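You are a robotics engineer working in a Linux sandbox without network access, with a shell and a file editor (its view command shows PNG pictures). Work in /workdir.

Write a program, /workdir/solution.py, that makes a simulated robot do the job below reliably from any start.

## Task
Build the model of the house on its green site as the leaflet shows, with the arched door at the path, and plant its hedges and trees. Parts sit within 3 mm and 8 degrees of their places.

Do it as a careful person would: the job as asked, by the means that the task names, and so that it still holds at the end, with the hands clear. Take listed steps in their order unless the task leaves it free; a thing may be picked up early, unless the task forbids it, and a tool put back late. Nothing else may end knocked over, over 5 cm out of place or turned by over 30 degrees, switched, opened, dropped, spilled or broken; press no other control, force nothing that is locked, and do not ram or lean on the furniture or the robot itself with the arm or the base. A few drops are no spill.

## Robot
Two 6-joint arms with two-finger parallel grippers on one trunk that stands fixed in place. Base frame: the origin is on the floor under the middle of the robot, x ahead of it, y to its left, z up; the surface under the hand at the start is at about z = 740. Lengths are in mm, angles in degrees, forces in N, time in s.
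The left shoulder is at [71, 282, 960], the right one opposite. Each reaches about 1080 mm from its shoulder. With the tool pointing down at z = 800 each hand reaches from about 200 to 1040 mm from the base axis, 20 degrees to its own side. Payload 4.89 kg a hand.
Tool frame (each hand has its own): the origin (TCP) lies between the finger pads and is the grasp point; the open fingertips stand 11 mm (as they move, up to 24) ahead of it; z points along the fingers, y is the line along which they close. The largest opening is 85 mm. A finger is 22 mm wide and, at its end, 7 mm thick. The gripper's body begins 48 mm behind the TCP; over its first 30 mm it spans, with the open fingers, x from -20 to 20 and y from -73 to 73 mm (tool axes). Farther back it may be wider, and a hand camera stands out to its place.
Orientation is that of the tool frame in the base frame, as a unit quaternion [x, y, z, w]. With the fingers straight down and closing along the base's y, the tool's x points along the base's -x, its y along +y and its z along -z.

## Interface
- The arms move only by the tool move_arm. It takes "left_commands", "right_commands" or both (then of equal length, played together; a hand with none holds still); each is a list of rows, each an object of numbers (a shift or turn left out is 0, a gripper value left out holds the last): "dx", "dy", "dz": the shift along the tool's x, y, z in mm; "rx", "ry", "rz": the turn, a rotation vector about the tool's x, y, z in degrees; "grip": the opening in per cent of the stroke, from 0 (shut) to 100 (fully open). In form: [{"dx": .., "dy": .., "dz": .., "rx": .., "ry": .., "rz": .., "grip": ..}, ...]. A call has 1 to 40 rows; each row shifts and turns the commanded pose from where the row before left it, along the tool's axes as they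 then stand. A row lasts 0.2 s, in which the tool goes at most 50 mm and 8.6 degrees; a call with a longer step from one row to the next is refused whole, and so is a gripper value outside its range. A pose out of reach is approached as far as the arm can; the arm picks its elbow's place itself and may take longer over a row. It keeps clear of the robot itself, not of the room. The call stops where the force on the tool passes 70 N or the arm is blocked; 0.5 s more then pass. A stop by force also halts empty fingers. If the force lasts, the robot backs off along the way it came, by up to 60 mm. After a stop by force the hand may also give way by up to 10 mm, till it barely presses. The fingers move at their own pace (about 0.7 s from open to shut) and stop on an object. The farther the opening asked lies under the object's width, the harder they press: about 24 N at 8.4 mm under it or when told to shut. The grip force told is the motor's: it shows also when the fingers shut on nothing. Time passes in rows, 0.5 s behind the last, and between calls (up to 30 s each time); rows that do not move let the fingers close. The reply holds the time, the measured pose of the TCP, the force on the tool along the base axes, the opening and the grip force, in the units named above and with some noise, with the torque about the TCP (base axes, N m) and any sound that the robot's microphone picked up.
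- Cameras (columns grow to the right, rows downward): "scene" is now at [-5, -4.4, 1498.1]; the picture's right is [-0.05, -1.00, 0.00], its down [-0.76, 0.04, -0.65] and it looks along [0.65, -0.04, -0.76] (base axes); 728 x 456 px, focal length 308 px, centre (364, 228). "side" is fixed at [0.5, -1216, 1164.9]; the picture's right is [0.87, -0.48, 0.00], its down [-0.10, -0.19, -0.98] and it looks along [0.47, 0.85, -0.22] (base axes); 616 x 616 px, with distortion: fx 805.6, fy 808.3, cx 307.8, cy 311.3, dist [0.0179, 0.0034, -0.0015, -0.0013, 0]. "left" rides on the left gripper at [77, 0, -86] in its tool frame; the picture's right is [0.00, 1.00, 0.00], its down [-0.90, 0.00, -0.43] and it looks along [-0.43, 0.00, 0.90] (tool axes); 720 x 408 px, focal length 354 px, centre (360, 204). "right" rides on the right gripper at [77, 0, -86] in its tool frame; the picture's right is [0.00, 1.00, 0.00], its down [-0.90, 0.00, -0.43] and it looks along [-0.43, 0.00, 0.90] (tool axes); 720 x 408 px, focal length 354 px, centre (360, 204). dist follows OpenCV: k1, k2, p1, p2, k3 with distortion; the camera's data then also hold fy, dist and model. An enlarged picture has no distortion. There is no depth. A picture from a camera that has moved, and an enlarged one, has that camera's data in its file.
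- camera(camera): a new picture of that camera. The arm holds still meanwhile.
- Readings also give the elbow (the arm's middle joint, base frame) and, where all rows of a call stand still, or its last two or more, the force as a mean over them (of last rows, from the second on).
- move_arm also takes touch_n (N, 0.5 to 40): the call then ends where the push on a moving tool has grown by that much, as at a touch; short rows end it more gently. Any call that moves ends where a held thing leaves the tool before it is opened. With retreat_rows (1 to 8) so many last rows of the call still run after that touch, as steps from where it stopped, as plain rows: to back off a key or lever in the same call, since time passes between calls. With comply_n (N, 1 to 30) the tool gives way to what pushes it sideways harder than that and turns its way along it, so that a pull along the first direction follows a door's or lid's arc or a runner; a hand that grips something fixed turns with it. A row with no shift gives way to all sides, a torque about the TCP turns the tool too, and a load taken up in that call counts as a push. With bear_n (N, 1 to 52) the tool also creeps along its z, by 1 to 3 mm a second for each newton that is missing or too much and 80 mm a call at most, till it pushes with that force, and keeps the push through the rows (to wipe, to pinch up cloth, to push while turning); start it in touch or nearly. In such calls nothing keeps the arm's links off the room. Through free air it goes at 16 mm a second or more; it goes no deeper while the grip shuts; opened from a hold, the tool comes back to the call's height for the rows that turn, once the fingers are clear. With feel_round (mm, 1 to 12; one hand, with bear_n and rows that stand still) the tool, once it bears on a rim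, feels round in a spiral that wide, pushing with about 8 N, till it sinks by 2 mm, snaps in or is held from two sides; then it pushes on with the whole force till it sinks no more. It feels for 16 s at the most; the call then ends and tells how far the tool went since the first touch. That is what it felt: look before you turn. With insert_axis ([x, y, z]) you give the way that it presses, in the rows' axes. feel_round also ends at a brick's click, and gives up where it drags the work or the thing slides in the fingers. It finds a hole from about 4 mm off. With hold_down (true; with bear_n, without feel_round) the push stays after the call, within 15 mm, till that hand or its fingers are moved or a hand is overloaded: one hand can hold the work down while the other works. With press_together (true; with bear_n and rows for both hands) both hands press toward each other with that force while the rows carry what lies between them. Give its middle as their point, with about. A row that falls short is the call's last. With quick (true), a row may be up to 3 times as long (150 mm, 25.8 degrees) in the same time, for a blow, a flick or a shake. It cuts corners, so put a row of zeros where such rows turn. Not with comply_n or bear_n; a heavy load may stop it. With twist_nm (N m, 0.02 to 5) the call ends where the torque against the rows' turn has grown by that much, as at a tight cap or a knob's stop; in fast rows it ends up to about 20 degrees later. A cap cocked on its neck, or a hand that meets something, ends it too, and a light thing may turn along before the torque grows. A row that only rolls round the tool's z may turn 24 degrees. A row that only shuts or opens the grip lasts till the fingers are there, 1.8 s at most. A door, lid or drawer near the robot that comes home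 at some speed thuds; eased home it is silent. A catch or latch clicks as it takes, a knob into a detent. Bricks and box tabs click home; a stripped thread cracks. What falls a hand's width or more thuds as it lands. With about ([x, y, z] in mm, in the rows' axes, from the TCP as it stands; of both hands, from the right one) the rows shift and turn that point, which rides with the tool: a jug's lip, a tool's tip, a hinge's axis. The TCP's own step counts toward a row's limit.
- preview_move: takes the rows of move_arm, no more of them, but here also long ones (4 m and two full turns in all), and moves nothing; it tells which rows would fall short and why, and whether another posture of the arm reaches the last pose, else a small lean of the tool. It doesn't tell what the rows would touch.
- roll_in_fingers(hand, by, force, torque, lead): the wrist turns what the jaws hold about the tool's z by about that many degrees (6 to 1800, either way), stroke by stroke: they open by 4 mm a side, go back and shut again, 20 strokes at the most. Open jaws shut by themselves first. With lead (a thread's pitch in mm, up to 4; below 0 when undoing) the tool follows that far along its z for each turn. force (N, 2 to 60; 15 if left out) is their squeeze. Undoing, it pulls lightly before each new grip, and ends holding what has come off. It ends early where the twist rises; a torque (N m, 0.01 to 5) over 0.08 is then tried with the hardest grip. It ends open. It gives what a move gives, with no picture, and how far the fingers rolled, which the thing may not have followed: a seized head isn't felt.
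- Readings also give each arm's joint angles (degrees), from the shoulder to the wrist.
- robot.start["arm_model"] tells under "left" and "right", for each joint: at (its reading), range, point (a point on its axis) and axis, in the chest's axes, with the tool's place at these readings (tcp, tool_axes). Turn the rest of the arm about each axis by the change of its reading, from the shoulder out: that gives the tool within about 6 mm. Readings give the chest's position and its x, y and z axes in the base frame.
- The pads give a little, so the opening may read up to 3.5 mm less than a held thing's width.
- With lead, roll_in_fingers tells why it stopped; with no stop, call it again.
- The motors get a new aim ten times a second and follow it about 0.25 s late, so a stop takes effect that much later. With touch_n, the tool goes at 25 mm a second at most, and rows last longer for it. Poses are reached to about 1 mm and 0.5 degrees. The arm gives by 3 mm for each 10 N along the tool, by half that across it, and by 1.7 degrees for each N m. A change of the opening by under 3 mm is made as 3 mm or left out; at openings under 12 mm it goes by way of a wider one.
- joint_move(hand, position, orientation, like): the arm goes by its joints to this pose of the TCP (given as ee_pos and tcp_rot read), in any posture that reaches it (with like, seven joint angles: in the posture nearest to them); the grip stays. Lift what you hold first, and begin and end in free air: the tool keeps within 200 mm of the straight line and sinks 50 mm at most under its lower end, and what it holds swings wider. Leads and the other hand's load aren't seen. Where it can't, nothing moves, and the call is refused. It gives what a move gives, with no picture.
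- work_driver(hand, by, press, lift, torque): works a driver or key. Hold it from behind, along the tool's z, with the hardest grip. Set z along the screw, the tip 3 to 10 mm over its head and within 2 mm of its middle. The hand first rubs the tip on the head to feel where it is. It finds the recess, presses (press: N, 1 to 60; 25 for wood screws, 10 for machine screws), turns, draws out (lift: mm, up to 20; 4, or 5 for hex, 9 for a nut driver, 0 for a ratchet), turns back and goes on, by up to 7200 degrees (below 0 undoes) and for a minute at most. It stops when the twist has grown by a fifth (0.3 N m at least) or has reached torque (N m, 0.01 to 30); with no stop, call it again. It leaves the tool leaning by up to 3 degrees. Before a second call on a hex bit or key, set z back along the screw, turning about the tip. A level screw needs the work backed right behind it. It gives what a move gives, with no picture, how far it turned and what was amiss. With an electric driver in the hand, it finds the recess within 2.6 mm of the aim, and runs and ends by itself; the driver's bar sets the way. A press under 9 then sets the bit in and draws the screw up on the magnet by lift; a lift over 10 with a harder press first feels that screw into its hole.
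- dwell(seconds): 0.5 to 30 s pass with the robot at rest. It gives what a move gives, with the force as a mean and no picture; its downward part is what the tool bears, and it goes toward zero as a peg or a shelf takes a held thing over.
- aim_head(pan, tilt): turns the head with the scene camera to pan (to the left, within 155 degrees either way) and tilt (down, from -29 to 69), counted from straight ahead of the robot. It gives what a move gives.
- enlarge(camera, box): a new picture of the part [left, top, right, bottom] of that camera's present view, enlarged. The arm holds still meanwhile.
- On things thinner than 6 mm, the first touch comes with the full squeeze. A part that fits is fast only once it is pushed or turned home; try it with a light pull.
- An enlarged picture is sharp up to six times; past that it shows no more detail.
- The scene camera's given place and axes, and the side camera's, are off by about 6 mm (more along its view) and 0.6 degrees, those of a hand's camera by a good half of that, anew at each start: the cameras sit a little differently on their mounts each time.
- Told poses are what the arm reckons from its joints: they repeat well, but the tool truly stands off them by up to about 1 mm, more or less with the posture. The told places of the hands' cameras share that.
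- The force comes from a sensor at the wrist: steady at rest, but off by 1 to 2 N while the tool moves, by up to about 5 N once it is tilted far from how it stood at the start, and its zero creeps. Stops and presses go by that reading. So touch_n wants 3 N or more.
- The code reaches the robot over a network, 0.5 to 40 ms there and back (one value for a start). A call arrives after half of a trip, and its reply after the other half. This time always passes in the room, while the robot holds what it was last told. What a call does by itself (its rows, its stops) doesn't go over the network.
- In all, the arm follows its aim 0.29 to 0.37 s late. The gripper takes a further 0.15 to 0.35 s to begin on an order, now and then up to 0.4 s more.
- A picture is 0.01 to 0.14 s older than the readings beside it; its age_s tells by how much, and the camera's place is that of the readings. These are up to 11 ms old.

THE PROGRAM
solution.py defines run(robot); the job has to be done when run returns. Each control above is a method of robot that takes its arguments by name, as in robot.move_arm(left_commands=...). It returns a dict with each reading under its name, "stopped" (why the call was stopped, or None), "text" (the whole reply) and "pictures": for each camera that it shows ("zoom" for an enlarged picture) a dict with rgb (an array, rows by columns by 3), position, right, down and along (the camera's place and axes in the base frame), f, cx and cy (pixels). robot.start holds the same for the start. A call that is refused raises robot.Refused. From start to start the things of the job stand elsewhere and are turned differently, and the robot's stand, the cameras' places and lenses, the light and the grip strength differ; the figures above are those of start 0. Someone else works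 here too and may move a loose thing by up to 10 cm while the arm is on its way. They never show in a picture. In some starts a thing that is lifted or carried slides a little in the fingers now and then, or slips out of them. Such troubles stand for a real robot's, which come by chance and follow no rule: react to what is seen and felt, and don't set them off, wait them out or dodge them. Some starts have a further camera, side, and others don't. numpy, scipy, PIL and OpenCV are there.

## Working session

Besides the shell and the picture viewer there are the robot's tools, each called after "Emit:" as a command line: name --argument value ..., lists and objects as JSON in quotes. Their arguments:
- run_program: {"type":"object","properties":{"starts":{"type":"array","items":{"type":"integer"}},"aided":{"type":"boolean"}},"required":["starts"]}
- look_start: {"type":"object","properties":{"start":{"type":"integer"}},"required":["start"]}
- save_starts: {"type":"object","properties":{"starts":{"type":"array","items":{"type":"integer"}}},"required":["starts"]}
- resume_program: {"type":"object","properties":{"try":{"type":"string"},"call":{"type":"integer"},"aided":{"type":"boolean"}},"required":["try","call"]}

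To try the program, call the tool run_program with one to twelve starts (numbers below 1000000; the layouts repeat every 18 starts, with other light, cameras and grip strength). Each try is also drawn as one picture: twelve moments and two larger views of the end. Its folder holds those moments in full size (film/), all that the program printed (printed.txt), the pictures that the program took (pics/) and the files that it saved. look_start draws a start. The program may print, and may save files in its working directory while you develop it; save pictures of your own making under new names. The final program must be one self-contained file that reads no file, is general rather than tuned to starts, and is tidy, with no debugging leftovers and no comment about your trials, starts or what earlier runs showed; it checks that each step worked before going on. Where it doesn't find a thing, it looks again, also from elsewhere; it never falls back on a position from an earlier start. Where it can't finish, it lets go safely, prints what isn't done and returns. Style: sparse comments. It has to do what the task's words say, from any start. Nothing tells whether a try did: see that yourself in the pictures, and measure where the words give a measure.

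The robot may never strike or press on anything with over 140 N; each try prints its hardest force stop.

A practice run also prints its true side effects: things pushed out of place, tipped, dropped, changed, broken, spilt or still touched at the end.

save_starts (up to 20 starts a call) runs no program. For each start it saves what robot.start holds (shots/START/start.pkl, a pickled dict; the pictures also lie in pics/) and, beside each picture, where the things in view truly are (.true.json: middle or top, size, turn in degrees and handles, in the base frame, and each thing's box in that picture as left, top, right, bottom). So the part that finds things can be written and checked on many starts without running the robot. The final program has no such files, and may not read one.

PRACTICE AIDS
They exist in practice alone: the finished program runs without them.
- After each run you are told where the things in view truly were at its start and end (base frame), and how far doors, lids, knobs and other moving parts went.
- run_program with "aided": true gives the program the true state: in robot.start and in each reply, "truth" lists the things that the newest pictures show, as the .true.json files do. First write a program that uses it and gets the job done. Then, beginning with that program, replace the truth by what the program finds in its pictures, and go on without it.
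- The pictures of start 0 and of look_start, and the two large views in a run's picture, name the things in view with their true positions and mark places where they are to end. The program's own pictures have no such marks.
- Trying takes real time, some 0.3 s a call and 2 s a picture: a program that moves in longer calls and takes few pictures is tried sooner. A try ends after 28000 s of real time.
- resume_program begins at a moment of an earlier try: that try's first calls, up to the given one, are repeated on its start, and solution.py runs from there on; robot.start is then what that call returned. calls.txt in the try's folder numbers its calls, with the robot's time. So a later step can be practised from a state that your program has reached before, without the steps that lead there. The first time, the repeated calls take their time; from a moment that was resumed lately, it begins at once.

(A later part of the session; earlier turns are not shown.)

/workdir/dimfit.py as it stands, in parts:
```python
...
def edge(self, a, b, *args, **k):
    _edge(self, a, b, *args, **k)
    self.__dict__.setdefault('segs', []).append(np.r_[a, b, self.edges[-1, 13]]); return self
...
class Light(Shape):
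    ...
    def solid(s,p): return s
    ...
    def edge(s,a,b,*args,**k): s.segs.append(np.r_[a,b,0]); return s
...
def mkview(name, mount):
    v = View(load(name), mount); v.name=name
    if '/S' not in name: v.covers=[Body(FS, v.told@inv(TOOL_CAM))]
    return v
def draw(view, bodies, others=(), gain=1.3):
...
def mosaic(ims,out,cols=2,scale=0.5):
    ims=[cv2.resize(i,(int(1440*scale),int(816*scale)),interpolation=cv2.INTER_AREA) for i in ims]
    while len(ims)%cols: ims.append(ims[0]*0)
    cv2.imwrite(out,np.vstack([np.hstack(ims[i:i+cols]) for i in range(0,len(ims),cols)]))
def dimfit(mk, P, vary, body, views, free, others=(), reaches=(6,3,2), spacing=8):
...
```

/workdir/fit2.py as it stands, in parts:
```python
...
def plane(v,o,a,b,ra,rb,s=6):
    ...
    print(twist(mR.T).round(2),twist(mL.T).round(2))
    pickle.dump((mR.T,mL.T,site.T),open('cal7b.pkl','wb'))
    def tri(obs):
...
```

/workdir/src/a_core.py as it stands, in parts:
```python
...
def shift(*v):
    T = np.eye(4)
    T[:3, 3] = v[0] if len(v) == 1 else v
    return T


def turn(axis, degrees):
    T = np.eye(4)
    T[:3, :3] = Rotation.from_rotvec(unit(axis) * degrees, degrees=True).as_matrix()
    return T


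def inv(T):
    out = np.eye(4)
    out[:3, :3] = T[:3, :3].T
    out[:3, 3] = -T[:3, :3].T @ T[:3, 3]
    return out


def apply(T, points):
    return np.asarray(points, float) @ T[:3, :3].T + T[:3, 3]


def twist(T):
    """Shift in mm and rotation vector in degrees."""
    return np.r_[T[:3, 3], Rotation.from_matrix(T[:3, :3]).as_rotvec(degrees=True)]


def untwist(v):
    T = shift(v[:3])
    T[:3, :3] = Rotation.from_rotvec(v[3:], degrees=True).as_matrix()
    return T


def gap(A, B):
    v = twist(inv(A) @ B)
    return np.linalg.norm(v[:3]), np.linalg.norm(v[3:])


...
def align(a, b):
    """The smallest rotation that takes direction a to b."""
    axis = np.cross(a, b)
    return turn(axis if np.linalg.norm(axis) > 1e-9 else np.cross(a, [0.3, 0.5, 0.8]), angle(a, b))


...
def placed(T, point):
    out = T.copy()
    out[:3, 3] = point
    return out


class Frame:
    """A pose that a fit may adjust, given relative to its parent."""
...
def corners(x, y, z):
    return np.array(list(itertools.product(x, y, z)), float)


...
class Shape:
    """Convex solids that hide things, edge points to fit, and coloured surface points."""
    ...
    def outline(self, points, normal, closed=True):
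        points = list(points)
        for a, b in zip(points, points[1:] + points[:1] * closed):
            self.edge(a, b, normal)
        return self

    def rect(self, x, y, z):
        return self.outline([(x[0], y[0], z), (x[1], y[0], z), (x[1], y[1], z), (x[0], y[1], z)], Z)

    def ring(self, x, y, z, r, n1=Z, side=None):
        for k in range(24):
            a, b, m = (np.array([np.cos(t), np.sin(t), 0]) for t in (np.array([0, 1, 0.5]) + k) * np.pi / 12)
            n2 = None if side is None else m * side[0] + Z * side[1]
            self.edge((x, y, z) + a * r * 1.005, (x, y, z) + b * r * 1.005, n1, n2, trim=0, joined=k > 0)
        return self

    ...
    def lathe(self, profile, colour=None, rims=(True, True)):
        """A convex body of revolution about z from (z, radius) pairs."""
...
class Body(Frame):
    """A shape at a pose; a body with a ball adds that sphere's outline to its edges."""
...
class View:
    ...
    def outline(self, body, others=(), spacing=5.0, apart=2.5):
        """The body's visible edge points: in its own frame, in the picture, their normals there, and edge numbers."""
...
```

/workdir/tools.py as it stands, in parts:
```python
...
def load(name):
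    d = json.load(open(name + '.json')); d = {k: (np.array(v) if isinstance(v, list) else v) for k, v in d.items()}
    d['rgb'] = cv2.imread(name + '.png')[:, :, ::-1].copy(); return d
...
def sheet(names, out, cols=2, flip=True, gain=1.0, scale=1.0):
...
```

View /workdir/v/a.png

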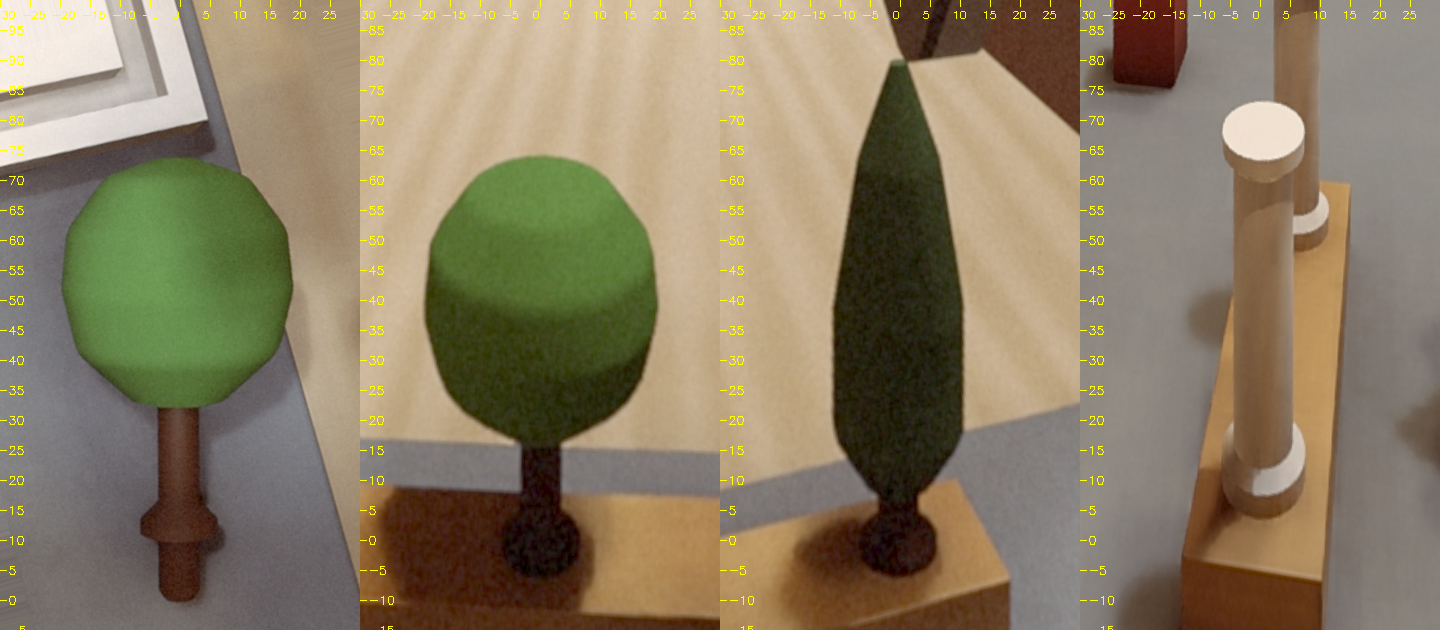

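```bash
cd /workdir; cat > fit3.py <<'EOF'
from fit2 import *
a,b,s=pickle.load(open('cal7b.pkl','rb')); mR,mL=Frame(a),Frame(b)
ims=[]
def run(name,mk,P,vary,T,views,sig=(3,3,.01,.01,.01,3),reaches=(10,6,3,2),others=(),show=(0,)):
    print('---',name)
    body=Body(mk(Shape(),P),T); free={body:sig}
    fit([(v,body) for v in views],free,others,reaches=(14,8))
    for v in views: free[v.slack]=[.25,.25,.25,.03,.03,.03]
    P=dimfit(mk,P,vary or list(P),body,views,free,others,reaches=reaches,spacing=6)
    for k in show: ims.append(draw(views[k],[body],others))
    return body
class D(dict):
    __getattr__=dict.__getitem__
def canopy(s,p):
    p=D(p); s.box((p.x0,p.x1),(-p.y,p.y),(p.z0,p.z1)).rect((-p.gox,p.gox),(-p.goy,p.goy),p.z1).rect((-p.gix,p.gix),(-p.giy,p.giy),p.z1)
    return s.box((p.bx0,p.bx1),(p.by0,p.by1),(p.z1,p.bz))
run('canopy',canopy,dict(x0=-96,x1=60,y=76,z0=5,z1=16,gox=54.25,goy=70.25,gix=47.75,giy=63.75,bx0=-28,bx1=8,by0=-11,by1=11,bz=51),None,shift(720,-322,751),[mkview(R+f'Rcanopy{k}_1.5',mR) for k in range(4)],show=(3,))
def roof(s,p):
    p=D(p); s.box((-p.x,p.x),(-p.y,p.y),(p.z0,p.z1)).rect((p.hx0,p.hx1),(p.hy0,p.hy1),p.z1)
    s.rect((p.wx0,p.wx1),(p.w0,p.w1),p.bz).rect((p.wx0,p.wx1),(-p.w1,-p.w0),p.bz)
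    return s.box((p.bx0,p.bx1),(p.by0,p.by1),(p.z1,p.bz))
run('roof',roof,dict(x=60,y=76,z0=5,z1=16,hx0=18,hx1=36.5,hy0=36,hy1=54.5,bx0=-14,bx1=14,by0=-18,by1=18,bz=33,wx0=-11,wx1=11,w0=1,w1=15),None,shift(529.5,-322,751),[mkview(R+f'Rroof{k}_1.7',mR) for k in range(4)],show=(3,))
def chim(s,p):
    p=D(p); return s.box((-p.a,p.a),(-p.a,p.a),(p.z0,p.z1)).lathe([(p.z1,p.r0),(p.z2,p.r1)])
run('chimney',chim,dict(a=9,z0=0,z1=36,z2=44,r0=5,r1=4),None,shift(565,235,751),[mkview(R+f'Lchim{k}_4',mL) for k in range(5)],show=())
def stairs(s,p):
    p=D(p); xs=[p[f'x{k}'] for k in range(8)]; zs=[p[f'z{k}'] for k in range(8)]
    prof=[(xs[0],zs[0])]
    for k in range(7):
        s.solid(corners((xs[k],xs[7]),(-p.w,p.w),(zs[k],zs[k+1]))); prof+=[(xs[k],zs[k+1]),(xs[k+1],zs[k+1])]
    prof+=[(xs[7],zs[0])]; pts=[np.array([x,0,z]) for x,z in prof]
    ns=[np.cross(b-a,Y) for a,b in zip(pts,pts[1:]+pts[:1])]
    for k,(a,b) in enumerate(zip(pts,pts[1:]+pts[:1])):
        s.edge(a-Y*p.w,a+Y*p.w,ns[k-1],ns[k])
        for side in (-1,1): s.edge(a+Y*p.w*side,b+Y*p.w*side,ns[k],Y*side)
    return s
P=dict(w=11,**{f'x{k}':-28+8*k for k in range(8)},**{f'z{k}':[0,13,20,27,34,41,48,55][k] for k in range(8)})
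vs=[mkview(R+f'Lcols{k}_2.5',mL) for k in range(5)]
st=run('stairs',stairs,P,None,shift(456,336,751)@turn(Z,-46),vs,show=(0,))
def col(s,p):
    p=D(p); return s.lathe([(p.z0,p.rb),(p.z1,p.rb),(p.z2,p.r0)],rims=(True,False)).ring(0,0,p.z1,p.rb,side=(1,0)).lathe([(p.z2,p.r0),(p.z3,p.r1)],rims=(False,False)).lathe([(p.z4,p.rc),(p.z5,p.rc)])
run('column',col,dict(z0=9,z1=12.5,z2=14,z3=64,z4=65,z5=69,rb=7,r0=5,r1=4.8,rc=7),['z0','z1','z2','z4','z5','rb','r0','r1','rc'],shift(515,356,755),vs,sig=(3,3,.01,.3,.3,.01),others=[st],show=(4,))
def tree(s,p):
    p=D(p); s.lathe([(p.p0,p.pr0),(p.p1,p.pr),(p.c0,p.pr)],rims=(False,False)).lathe([(p.c0,p.cr),(p.c1,p.cr),(p.c2,p.tr)],rims=(True,False)).lathe([(p.c2,p.tr),(p.k0,p.tr)],rims=(False,False))
    return s.lathe([(p[f'k{i}'],p[f'r{i}']) for i in range(6)],rims=(False,False))
c,t=np.array([766.53,-424.91,770.42]),np.array([755.81,-475.23,756.68])
P=dict(p0=0,p1=2,pr0=2.5,pr=3.3,c0=10,c1=12.5,c2=16,cr=6.5,tr=3.4,k0=32,r0=4,k1=41,r1=16,k2=52,r2=19,k3=62,r3=17.5,k4=71,r4=10,k5=74,r5=1)
run('tree',tree,P,None,placed(align(Z,c-t),t),[mkview(R+f'Rlying{k}_4',mR) for k in range(3)],sig=(3,3,.01,5,5,.01),show=(2,))
def cyp(s,p):
    p=D(p); s.lathe([(10,6.5),(12.5,6.5),(16,3.4)],rims=(True,False))
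    return s.lathe([(p[f'k{i}'],p[f'r{i}']) for i in range(5)],rims=(False,False))
run('cyp',cyp,dict(k0=17,r0=3.4,k1=27,r1=10.5,k2=48,r2=10.8,k3=73,r3=7,k4=90,r4=1),None,shift(543.3,-467.6,755),[mkview(R+f'Rtrees{k}_2',mR) for k in range(3)],sig=(3,3,.01,.3,.3,.01),show=())
def hedge(s,p):
    p=D(p); lo=[np.array([a*p.x,b*p.y,0]) for a,b in ((-1,-1),(1,-1),(1,1),(-1,1))]; hi=[np.array([a*p.x2,b*p.y2,p.z2]) for a,b in ((-1,-1),(1,-1),(1,1),(-1,1))]
    s.box((-p.x,p.x),(-p.y,p.y),(p.z0,p.z1)); s.solid([q+Z*p.z1 for q in lo]+hi); return s.outline(hi,Z)
run('hedge',hedge,dict(x=35,y=8,z0=0,z1=20,x2=34,y2=5,z2=24),None,shift(481,-30,751)@turn(Z,6),[mkview(R+f'Rhedge{k}_1.5',mR) for k in range(3)],show=(1,))
mosaic(ims,'v/a.png')
EOF
python3 fit3.py
```

```text
--- canopy
n 2153 rms 0.231 x0=-96.07(0.11) x1=60.15(0.08) y=76.14(0.08) z0=5.60(0.28) z1=15.26(0.26) gox=54.18(0.06) goy=70.13(0.08) gix=47.78(0.06) giy=63.77(0.07) bx0=-28.72(0.09) bx1=4.86(0.11) by0=-10.71(0.08) by1=11.02(0.08) bz=50.65(0.25)
pose [ 720.16 -322.36  750.97   -0.     -0.      0.05]
--- roof
n 1383 rms 0.31 x=59.92(0.07) y=75.98(0.08) z0=1.40(0.29) z1=14.85(0.27) hx0=18.33(0.15) hx1=37.25(0.14) hy0=36.55(0.13) hy1=55.24(0.13) bx0=-14.06(0.09) bx1=13.89(0.09) by0=-17.97(0.09) by1=17.93(0.08) bz=33.01(0.26) wx0=-10.77(0.10) wx1=10.79(0.10) w0=1.25(0.07) w1=14.77(0.07)
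pose [ 529.33 -322.32  750.99   -0.      0.      0.07]
--- chimney
n 875 rms 0.358 a=8.91(0.01) z0=1.69(0.23) z1=36.30(0.20) z2=44.49(0.19) r0=4.93(0.03) r1=4.24(0.02)
pose [564.27 234.78 751.01  -0.    -0.     0.09]
--- stairs
n 1334 rms 0.324 w=10.94(0.02) x0=-28.03(1.52) x1=-20.04(1.52) x2=-12.04(1.52) x3=-4.02(1.52) x4=3.94(1.52) x5=11.91(1.52) x6=19.93(1.52) x7=27.72(1.52) z0=1.53(0.24) z1=13.11(0.24) z2=20.12(0.23) z3=27.09(0.23) z4=34.18(0.22) z5=41.21(0.21) z6=48.26(0.21) z7=55.21(0.20)
pose [455.41 335.42 751.02   0.    -0.01 -45.57]
--- column
n 598 rms 0.241 z0=11.40(0.25) z1=15.28(0.24) z2=13.75(5.00) z4=65.96(0.20) z5=68.93(0.19) rb=7.03(0.04) r0=4.93(0.05) r1=5.05(0.04) rc=6.84(0.03)
pose [514.33 355.52 755.    -0.08  -0.06  -0.  ]
--- tree
n 355 rms 0.307 p0=0.40(5.00) p1=0.28(5.00) pr0=1.95(5.00) pr=3.47(0.04) c0=11.50(0.36) c1=13.55(0.45) c2=16.65(0.45) cr=6.47(0.07) tr=3.50(0.03) k0=31.06(3.30) r0=5.02(3.77) k1=41.54(0.33) r1=16.92(0.10) k2=51.93(0.41) r2=19.50(0.07) k3=61.79(0.34) r3=18.46(0.11) k4=70.54(0.30) r4=12.09(0.16) k5=74.09(1.65) r5=1.81(4.73)
pose [ 755.56 -475.32  757.04  -74.96   15.95    0.01]
--- cyp
n 212 rms 0.312 k0=17.44(4.27) r0=2.17(2.62) k1=30.88(0.46) r1=10.84(0.10) k2=50.75(0.77) r2=10.90(0.10) k3=75.14(0.64) r3=6.87(0.16) k4=92.33(4.73) r4=0.96(1.63)
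pose [ 544.29 -465.87  754.99   -0.25    0.1     0.  ]
--- hedge
n 383 rms 0.303 x=34.81(0.12) y=7.98(0.06) z0=0.59(0.55) z1=20.32(0.50) x2=34.31(0.22) y2=5.06(0.07) z2=23.13(0.50)
pose [480.27 -30.23 751.     0.    -0.     6.25]
```

View /workdir/v/a.png

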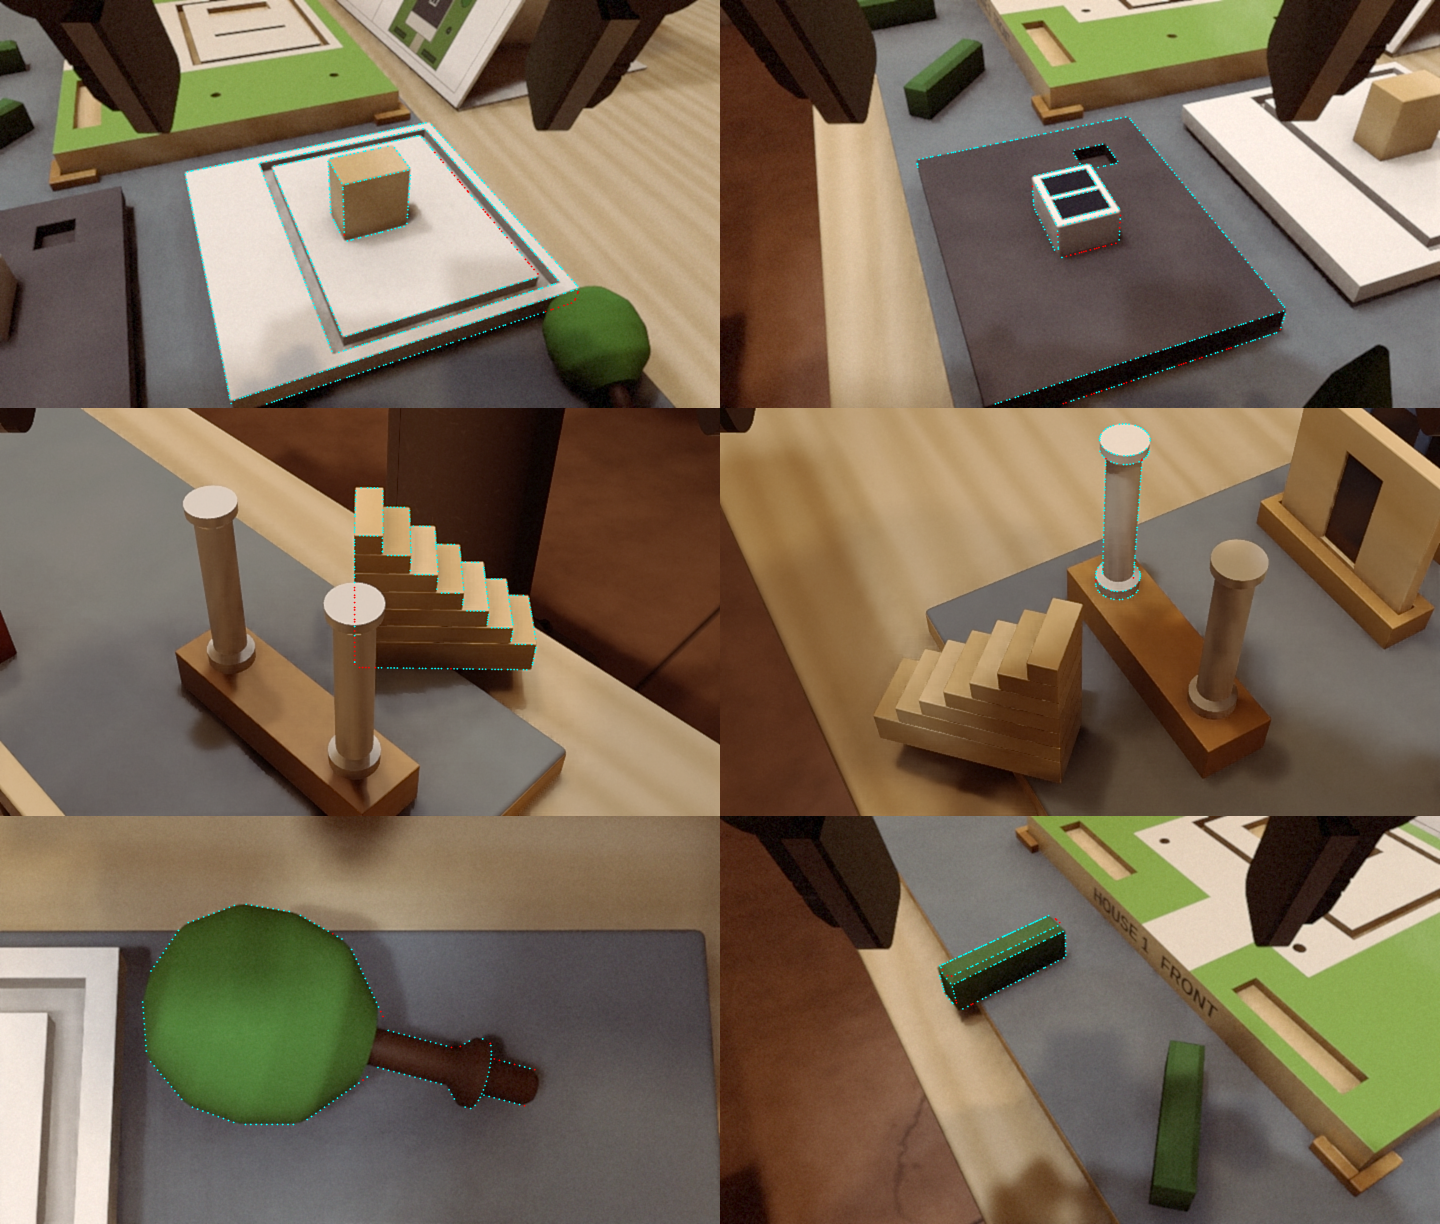

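```bash
cd /workdir; cat > exp_base.py <<'EOF'
import json
def save(name, pic):
    cv2.imwrite(name + '.png', pic['rgb'][:, :, ::-1])
    json.dump({k: (np.asarray(v).tolist()) for k, v in pic.items() if k != 'rgb'}, open(name + '.json', 'w'))
DOWN = turn(Y, 180)
TOOL_CAM = shift(77,0,-86); TOOL_CAM[:3,:3]=np.c_[[0,1,0],[-0.90259,0,-0.43051],[-0.43051,0,0.90259]]
def down(p, yaw=0, tilt=0): return shift(p) @ turn(Z, yaw) @ turn(Y, tilt) @ DOWN
class A:
    def __init__(s, robot, side):
        s.r, s.side = robot, side; s.read(robot.start); s.aim = s.pose.copy()
    def read(s, r):
        s.last = r; s.pose = shift(r[s.side + '_ee_pos']); s.pose[:3, :3] = Rotation.from_quat(r[s.side + '_tcp_rot']).as_matrix()
    def go(s, *Ts, speed=45, rest=0, **k):
        rows = []; P = s.aim
        for T in Ts:
            v = twist(inv(P) @ T); n = int(max(np.linalg.norm(v[:3]) / speed, np.linalg.norm(v[3:]) / 8)) + 1
            Q = P
            for i in range(n):
                N = P @ untwist(v * (i + 1) / n); rows.append(dict(zip(('dx', 'dy', 'dz', 'rx', 'ry', 'rz'), map(float, twist(inv(Q) @ N))))); Q = N
            P = T
        rows += [{}] * rest
        for i in range(0, len(rows), 40):
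            s.read(s.r.move_arm(**{s.side + '_commands': rows[i:i + 40]}, **k))
        s.aim = P
        if s.last['stopped'] or gap(s.pose, P)[0] > 4:
            if not k: print('SHORT', P[:3, 3], s.pose[:3, 3], s.last['text'].split('\n')[0])
            s.aim = s.pose.copy()
    def grip(s, mm):
        s.read(s.r.move_arm(**{s.side + '_commands': [dict(grip=mm / .85), {}]}))
    def pr(s, tag):
        r = s.last; h = s.side
        print(tag, r['clock'], r[h+'_ee_pos'], r[h+'_tcp_rot'], 'F', r[h+'_force'], r[h+'_wrist_torque'], 'w', r[h+'_gripper_width'], r[h+'_finger_force'], r['stopped'], [l for l in r['text'].split('\n') if not l.startswith(('left_','right_','clock','chest','head','left j','right j'))])
    def look(s, target, dist, yaw, pitch):
        T = down((0, 0, 0), yaw, 25.5 - pitch); s.go(placed(T, target - apply(T @ TOOL_CAM, Z * dist)), rest=3)
    def snap(s, name, z=1, at=(360, 204)):
        if z == 1: pic = s.r.camera(camera=s.side)['pictures'][s.side]
        else: pic = s.r.enlarge(camera=s.side, box=[at[0] - 360 / z, at[1] - 204 / z, at[0] + 360 / z, at[1] + 204 / z])['pictures']['zoom']
        save(name, pic)
def truth(r, name):
    return [(t['centre'], t['yaw'], t['tilt']) for t in r['truth'] if t['name'] == name]
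EOF
cat src/a_core.py exp_base.py > solution.py; cat >> solution.py <<'EOF'
def run(robot):
    L, R = A(robot, 'left'), A(robot, 'right')
    H = np.array([560, 60, 1010.])
    R.go(down((500, -400, 1050)))
    L.go(down(H + [0, 0, 30], 90))
    R.look(H + [0, 0, 90], 330, 90, 88)
    for g in (85, 30, 6):
        L.grip(g); R.snap(f'grip{g}', 1.3)
    L.go(down(H + [0, 0, 30], 0)); R.snap('gripside', 1.1)
    def show(a, b, p, yaw, opening, name, dz, z, yaws=(0, 90), byaw=90, pitch=90):
        a.grip(opening); a.go(down((p[0], p[1], 930), yaw)); a.go(down(p, yaw), speed=25, rest=2); a.pr('at ' + name)
        a.grip(0); a.pr('shut'); a.snap(name + '_held')
        a.go(down((p[0], p[1], 930), yaw), speed=20, rest=2); a.pr('up'); a.snap(name + '_up')
        for y in yaws:
            a.go(down(H + [0, 0, dz], y), rest=2); b.snap(f'{name}_{y}', z)
        a.go(down((p[0], p[1], 930), yaw)); a.go(down((p[0], p[1], p[2] + 15), yaw), rest=2); a.go(down((p[0], p[1], p[2] - 3), yaw), speed=3, touch_n=5); a.pr('back')
        a.grip(opening); a.go(down((p[0], p[1], 930), yaw))
    R.look(H, 220, 90, 92)
    show(L, R, (591, 334, 818), 90, 25, 'partition', 55, 3)
    show(L, R, (515, 304, 830), 90, 30, 'column', 60, 3, (90,))
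    show(L, R, (565, 235, 793), 0, 35, 'chimney', 35, 3, (0,))
    R.go(down((500, -400, 1050)))
    L.look(H, 280, -90, 95)
    show(R, L, (708, -322, 802), 0, 45, 'canopy', 45, 1.6)
    show(R, L, (530, -322, 793), 0, 55, 'roof', 35, 1.6)
    L.go(down((500, 400, 1050)))
EOF
```

```text
(no output)
```

Emit:
run_program --starts '[1]' --aided true

```text
start 1: the program ran to its end; ended at 151 s after 91 calls; force stops 0; side effects: none; picture: runs/008_start1/film.png
truly, at the start (base frame, mm): arched wall middle [763.0, 192.0, 788.0], turned -90.0 degrees; stone wall middle [720.0, 192.0, 788.0], turned -90.0 degrees; long slatted wall middle [677.0, 192.0, 782.0], turned -90.0 degrees; long slatted wall middle [634.0, 192.0, 782.0], turned -90.0 degrees; short white wall middle [763.0, 334.0, 788.0], turned -90.0 degrees; tall glazed wall middle [720.0, 334.0, 788.0], turned -90.0 degrees; short slatted wall middle [677.0, 334.0, 782.0], turned -90.0 degrees; low glazed wall middle [634.0, 334.0, 782.0], turned -90.0 degrees; partition middle [591.0, 334.0, 784.0], turned -90.0 degrees; staircase middle [456.0, 336.0, 779.0], turned -136.0 degrees; porch column middle [515.0, 356.0, 790.0], turned -90.0 degrees; porch column middle [515.0, 304.0, 790.0], turned -90.0 degrees; canopy floor middle [703.0, -322.0, 777.0], turned -90.0 degrees; flat roof middle [530.0, -322.0, 768.0], turned -90.0 degrees; chimney middle [565.0, 235.0, 774.0], turned -90.0 degrees; hedge middle [481.0, -30.0, 764.0], turned 6.0 degrees
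truly, at the end (base frame, mm): arched wall middle [763.0, 192.0, 788.0], turned -90.0 degrees; stone wall middle [720.0, 192.0, 788.0], turned -90.0 degrees; long slatted wall middle [677.0, 192.0, 782.0], turned -90.0 degrees; long slatted wall middle [634.0, 192.0, 782.0], turned -90.0 degrees; short white wall middle [763.0, 334.0, 788.0], turned -90.0 degrees; tall glazed wall middle [720.0, 334.0, 788.0], turned -90.0 degrees; short slatted wall middle [677.0, 334.0, 782.0], turned -90.0 degrees; low glazed wall middle [634.0, 334.0, 782.0], turned -90.0 degrees; partition middle [591.0, 334.0, 784.0], turned -90.0 degrees; staircase middle [456.0, 336.0, 779.0], turned -136.0 degrees; porch column middle [515.0, 356.0, 790.0], turned -90.0 degrees; porch column middle [515.0, 304.0, 790.0], turned -90.0 degrees; canopy floor middle [704.0, -323.0, 777.0], turned -90.0 degrees; flat roof middle [530.0, -322.0, 768.0], turned -90.0 degrees; chimney middle [565.0, 235.0, 774.0], turned -90.0 degrees; hedge middle [481.0, -30.0, 764.0], turned 6.0 degrees
 changed by as much as was asked; the commanded pose now lies on the row's line, as far along as the tool got"]
at chimney 72.8 [563.9, 234.9, 792.8] [0.0, 1.0, 0.0, -0.002] F [-0.4, 0.2, 0.2] [-0.04, -0.07, 0.03] w 34.8 0.1 None []
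shut 74.4 [564.0, 234.9, 792.8] [0.0, 1.0, 0.0, -0.002] F [-0.4, 0.3, -0.1] [-0.05, -0.06, 0.03] w 18.1 21.4 None []
up 77.0 [564.5, 234.7, 930.4] [0.0, 1.0, 0.0, -0.002] F [-0.6, 0.2, -0.9] [-0.02, -0.09, -0.01] w 18.1 21.0 None []
back 84.7 [564.4, 234.8, 792.9] [0.0, 1.0, 0.0, -0.002] F [-0.2, -0.3, 0.8] [0.04, -0.07, 0.02] w 18.1 21.0 stopped in row 7 (left hand): the force on the tool changed by as much as was asked; the commanded pose now lies on the row's line, as far along as the tool got ["stopped in row 7 (left hand): the force on the tool changed by as much as was asked; the commanded pose now lies on the row's line, as far along as the tool got"]
at canopy 101.2 [706.3, -323.2, 802.9] [0.001, 1.0, -0.002, -0.001] F [-0.2, 0.0, 0.4] [0.01, -0.04, 0.02] w 45.1 0.2 None []
shut 102.9 [706.2, -323.1, 803.1] [0.001, 1.0, -0.001, -0.001] F [-0.4, 0.2, 0.7] [-0.03, -0.02, 0.03] w 21.9 21.0 None []
up 105.4 [706.5, -323.1, 931.3] [0.001, 1.0, -0.002, -0.001] F [-0.4, 0.6, -1.7] [-0.07, -0.07, -0.03] w 21.9 20.7 None []
back 118.6 [707.1, -322.9, 809.9] [0.0, 1.0, -0.001, 0.0] F [0.5, 0.2, 0.3] [0.0, 0.02, 0.03] w 21.9 20.8 stopped in row 6 (right hand): the force on the tool changed by as much as was asked; the commanded pose now lies on the row's line, as far along as the tool got ["stopped in row 6 (right hand): the force on the tool changed by as much as was asked; the commanded pose now lies on the row's line, as far along as the tool got"]
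at roof 126.6 [528.8, -321.8, 794.2] [0.0, 1.0, -0.001, 0.001] F [0.2, 0.1, 0.4] [0.0, 0.03, 0.02] w 55.6 0.0 None []
shut 128.9 [528.7, -321.8, 794.3] [0.0, 1.0, -0.001, 0.001] F [0.3, 0.6, 0.1] [-0.07, 0.04, 0.02] w 35.9 20.5 None []
up 131.4 [529.7, -321.9, 930.7] [0.0, 1.0, -0.001, 0.001] F [0.0, 0.3, -1.4] [-0.03, -0.01, 0.01] w 35.9 20.9 None []
back 144.8 [528.9, -321.9, 794.0] [0.003, 1.0, -0.001, -0.001] F [0.1, 0.4, 0.1] [-0.09, 0.0, 0.01] w 35.9 20.3 stopped in row 7 (right hand): the force on the tool changed by as much as was asked; the commanded pose now lies on the row's line, as far along as the tool got ["stopped in row 7 (right hand): the force on the tool changed by as much as was asked; the commanded pose now lies on the row's line, as far along as the tool got"]
```

```bash
cd /workdir; cut -c1-330 runs/008_start1/printed.txt; python3 -c "
from tools import *
R='runs/008_start1/'
sheet([R+n for n in ['grip85','grip6','gripside','partition_0','partition_90','column_90','chimney_0','canopy_0','canopy_90','roof_0']],'v/b.png',gain=1.7)
"
```

```text
at partition 25.9 [591.1, 334.1, 817.9] [0.708, -0.707, -0.002, -0.001] F [-0.3, -0.1, -0.2] [0.0, -0.04, 0.02] w 25.1 0.0 None []
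shut 27.6 [591.1, 334.1, 817.9] [0.708, -0.707, -0.002, -0.001] F [-0.3, -0.1, 0.0] [0.0, -0.04, 0.02] w 5.9 19.7 None []
up 29.9 [590.6, 334.0, 930.3] [0.708, -0.707, -0.002, -0.001] F [0.0, -0.3, 0.0] [0.04, -0.02, -0.01] w 5.9 19.4 None []
back 42.9 [591.1, 333.8, 818.2] [-0.706, 0.708, 0.0, 0.0] F [0.2, 0.1, 0.7] [0.01, -0.04, 0.01] w 5.9 19.5 stopped in row 7 (left hand): the force on the tool changed by as much as was asked; the commanded pose now lies on the row's line, as far along as the tool got ["stopped in row 7 (left hand): the force on the tool changed 
at column 50.6 [514.7, 303.9, 830.2] [0.709, -0.705, 0.001, -0.001] F [-0.3, -0.1, 0.1] [0.0, -0.04, 0.01] w 30.0 0.0 None []
shut 52.3 [514.7, 303.9, 830.2] [0.709, -0.705, 0.001, -0.001] F [-0.3, -0.4, 0.1] [0.05, -0.04, 0.02] w 13.2 20.4 None []
up 54.6 [514.5, 303.9, 930.4] [0.709, -0.705, 0.001, -0.001] F [-0.2, 0.2, -0.3] [-0.03, -0.03, -0.01] w 13.2 20.9 None []
back 62.9 [515.2, 304.0, 830.2] [0.709, -0.705, 0.001, -0.001] F [-0.1, 0.1, 0.2] [-0.01, -0.07, 0.02] w 13.2 20.4 stopped in row 7 (left hand): the force on the tool changed by as much as was asked; the commanded pose now lies on the row's line, as far along as the tool got ["stopped in row 7 (left hand): the force on the tool 
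at chimney 72.8 [563.9, 234.9, 792.8] [0.0, 1.0, 0.0, -0.002] F [-0.4, 0.2, 0.2] [-0.04, -0.07, 0.03] w 34.8 0.1 None []
shut 74.4 [564.0, 234.9, 792.8] [0.0, 1.0, 0.0, -0.002] F [-0.4, 0.3, -0.1] [-0.05, -0.06, 0.03] w 18.1 21.4 None []
up 77.0 [564.5, 234.7, 930.4] [0.0, 1.0, 0.0, -0.002] F [-0.6, 0.2, -0.9] [-0.02, -0.09, -0.01] w 18.1 21.0 None []
back 84.7 [564.4, 234.8, 792.9] [0.0, 1.0, 0.0, -0.002] F [-0.2, -0.3, 0.8] [0.04, -0.07, 0.02] w 18.1 21.0 stopped in row 7 (left hand): the force on the tool changed by as much as was asked; the commanded pose now lies on the row's line, as far along as the tool got ["stopped in row 7 (left hand): the force on the tool changed
at canopy 101.2 [706.3, -323.2, 802.9] [0.001, 1.0, -0.002, -0.001] F [-0.2, 0.0, 0.4] [0.01, -0.04, 0.02] w 45.1 0.2 None []
shut 102.9 [706.2, -323.1, 803.1] [0.001, 1.0, -0.001, -0.001] F [-0.4, 0.2, 0.7] [-0.03, -0.02, 0.03] w 21.9 21.0 None []
up 105.4 [706.5, -323.1, 931.3] [0.001, 1.0, -0.002, -0.001] F [-0.4, 0.6, -1.7] [-0.07, -0.07, -0.03] w 21.9 20.7 None []
back 118.6 [707.1, -322.9, 809.9] [0.0, 1.0, -0.001, 0.0] F [0.5, 0.2, 0.3] [0.0, 0.02, 0.03] w 21.9 20.8 stopped in row 6 (right hand): the force on the tool changed by as much as was asked; the commanded pose now lies on the row's line, as far along as the tool got ["stopped in row 6 (right hand): the force on the tool changed
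at roof 126.6 [528.8, -321.8, 794.2] [0.0, 1.0, -0.001, 0.001] F [0.2, 0.1, 0.4] [0.0, 0.03, 0.02] w 55.6 0.0 None []
shut 128.9 [528.7, -321.8, 794.3] [0.0, 1.0, -0.001, 0.001] F [0.3, 0.6, 0.1] [-0.07, 0.04, 0.02] w 35.9 20.5 None []
up 131.4 [529.7, -321.9, 930.7] [0.0, 1.0, -0.001, 0.001] F [0.0, 0.3, -1.4] [-0.03, -0.01, 0.01] w 35.9 20.9 None []
back 144.8 [528.9, -321.9, 794.0] [0.003, 1.0, -0.001, -0.001] F [0.1, 0.4, 0.1] [-0.09, 0.0, 0.01] w 35.9 20.3 stopped in row 7 (right hand): the force on the tool changed by as much as was asked; the commanded pose now lies on the row's line, as far along as the tool got ["stopped in row 7 (right hand): the force on the tool c
```

View /workdir/v/b.png

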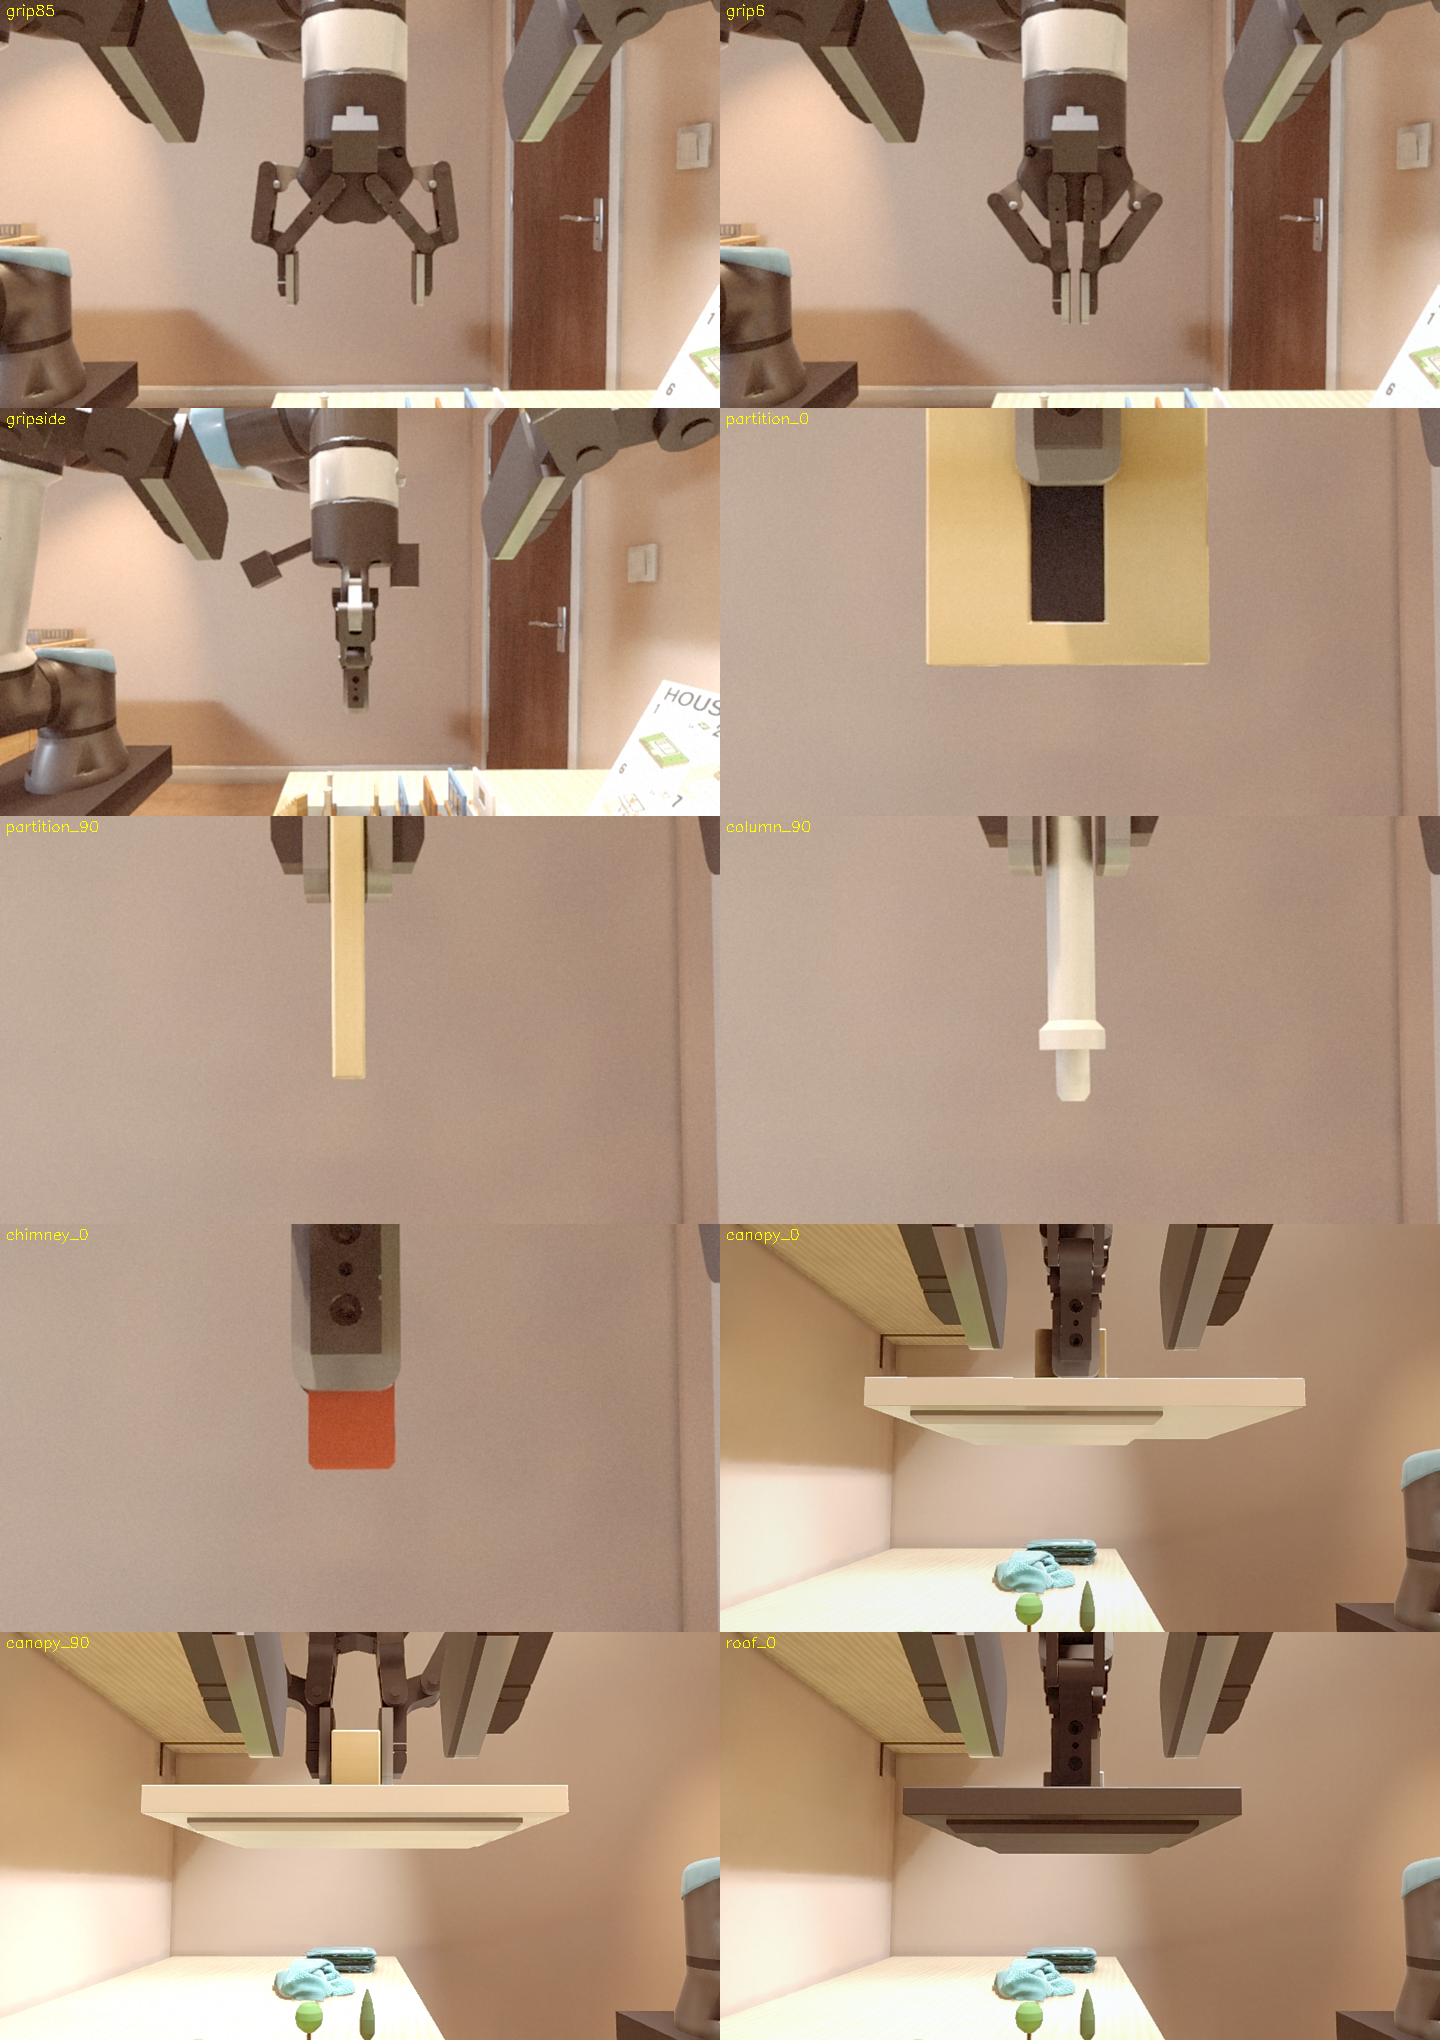

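```bash
cd /workdir; cat > t.py <<'EOF'
from fit2 import *
a,b,s=pickle.load(open('cal7b.pkl','rb')); mR,mL=Frame(a),Frame(b)
R='runs/008_start1/'
H=np.array([560,60,1010.])
def pl(n,m,o,a,ra,rb,s):
    v=mkview(R+n,m); im=plane(v,o,a,Z,ra,rb,s); return im
import fit2
ims=[pl('grip85',mR,H+[0,0,30],X,(-80,10),(-30,150),4),pl('grip30',mR,H+[0,0,30],X,(-80,10),(-30,150),4),pl('grip6',mR,H+[0,0,30],X,(-80,10),(-30,150),4),pl('gripside',mR,H+[0,0,30],X,(-105,60),(-30,150),4)]
top=np.hstack(ims)
ims=[pl('partition_90',mR,H+[0,-30,55-63],X,(-10,10),(-4,16),18),pl('partition_0',mR,H+[30,-3,55-63],X,(-10,10),(-4,16),18),pl('column_90',mR,H+[0,0,60-74],X,(-10,10),(-4,16),18),pl('chimney_0',mR,H+[9,-9,35-41],X,(-10,10),(-4,16),18)]
bot=np.hstack(ims); bot=np.pad(bot,((0,0),(0,top.shape[1]-bot.shape[1]),(0,0)))
cv2.imwrite('v/a.png',np.vstack([top,bot]))
EOF
python3 t.py
```

```text
(no output)
```

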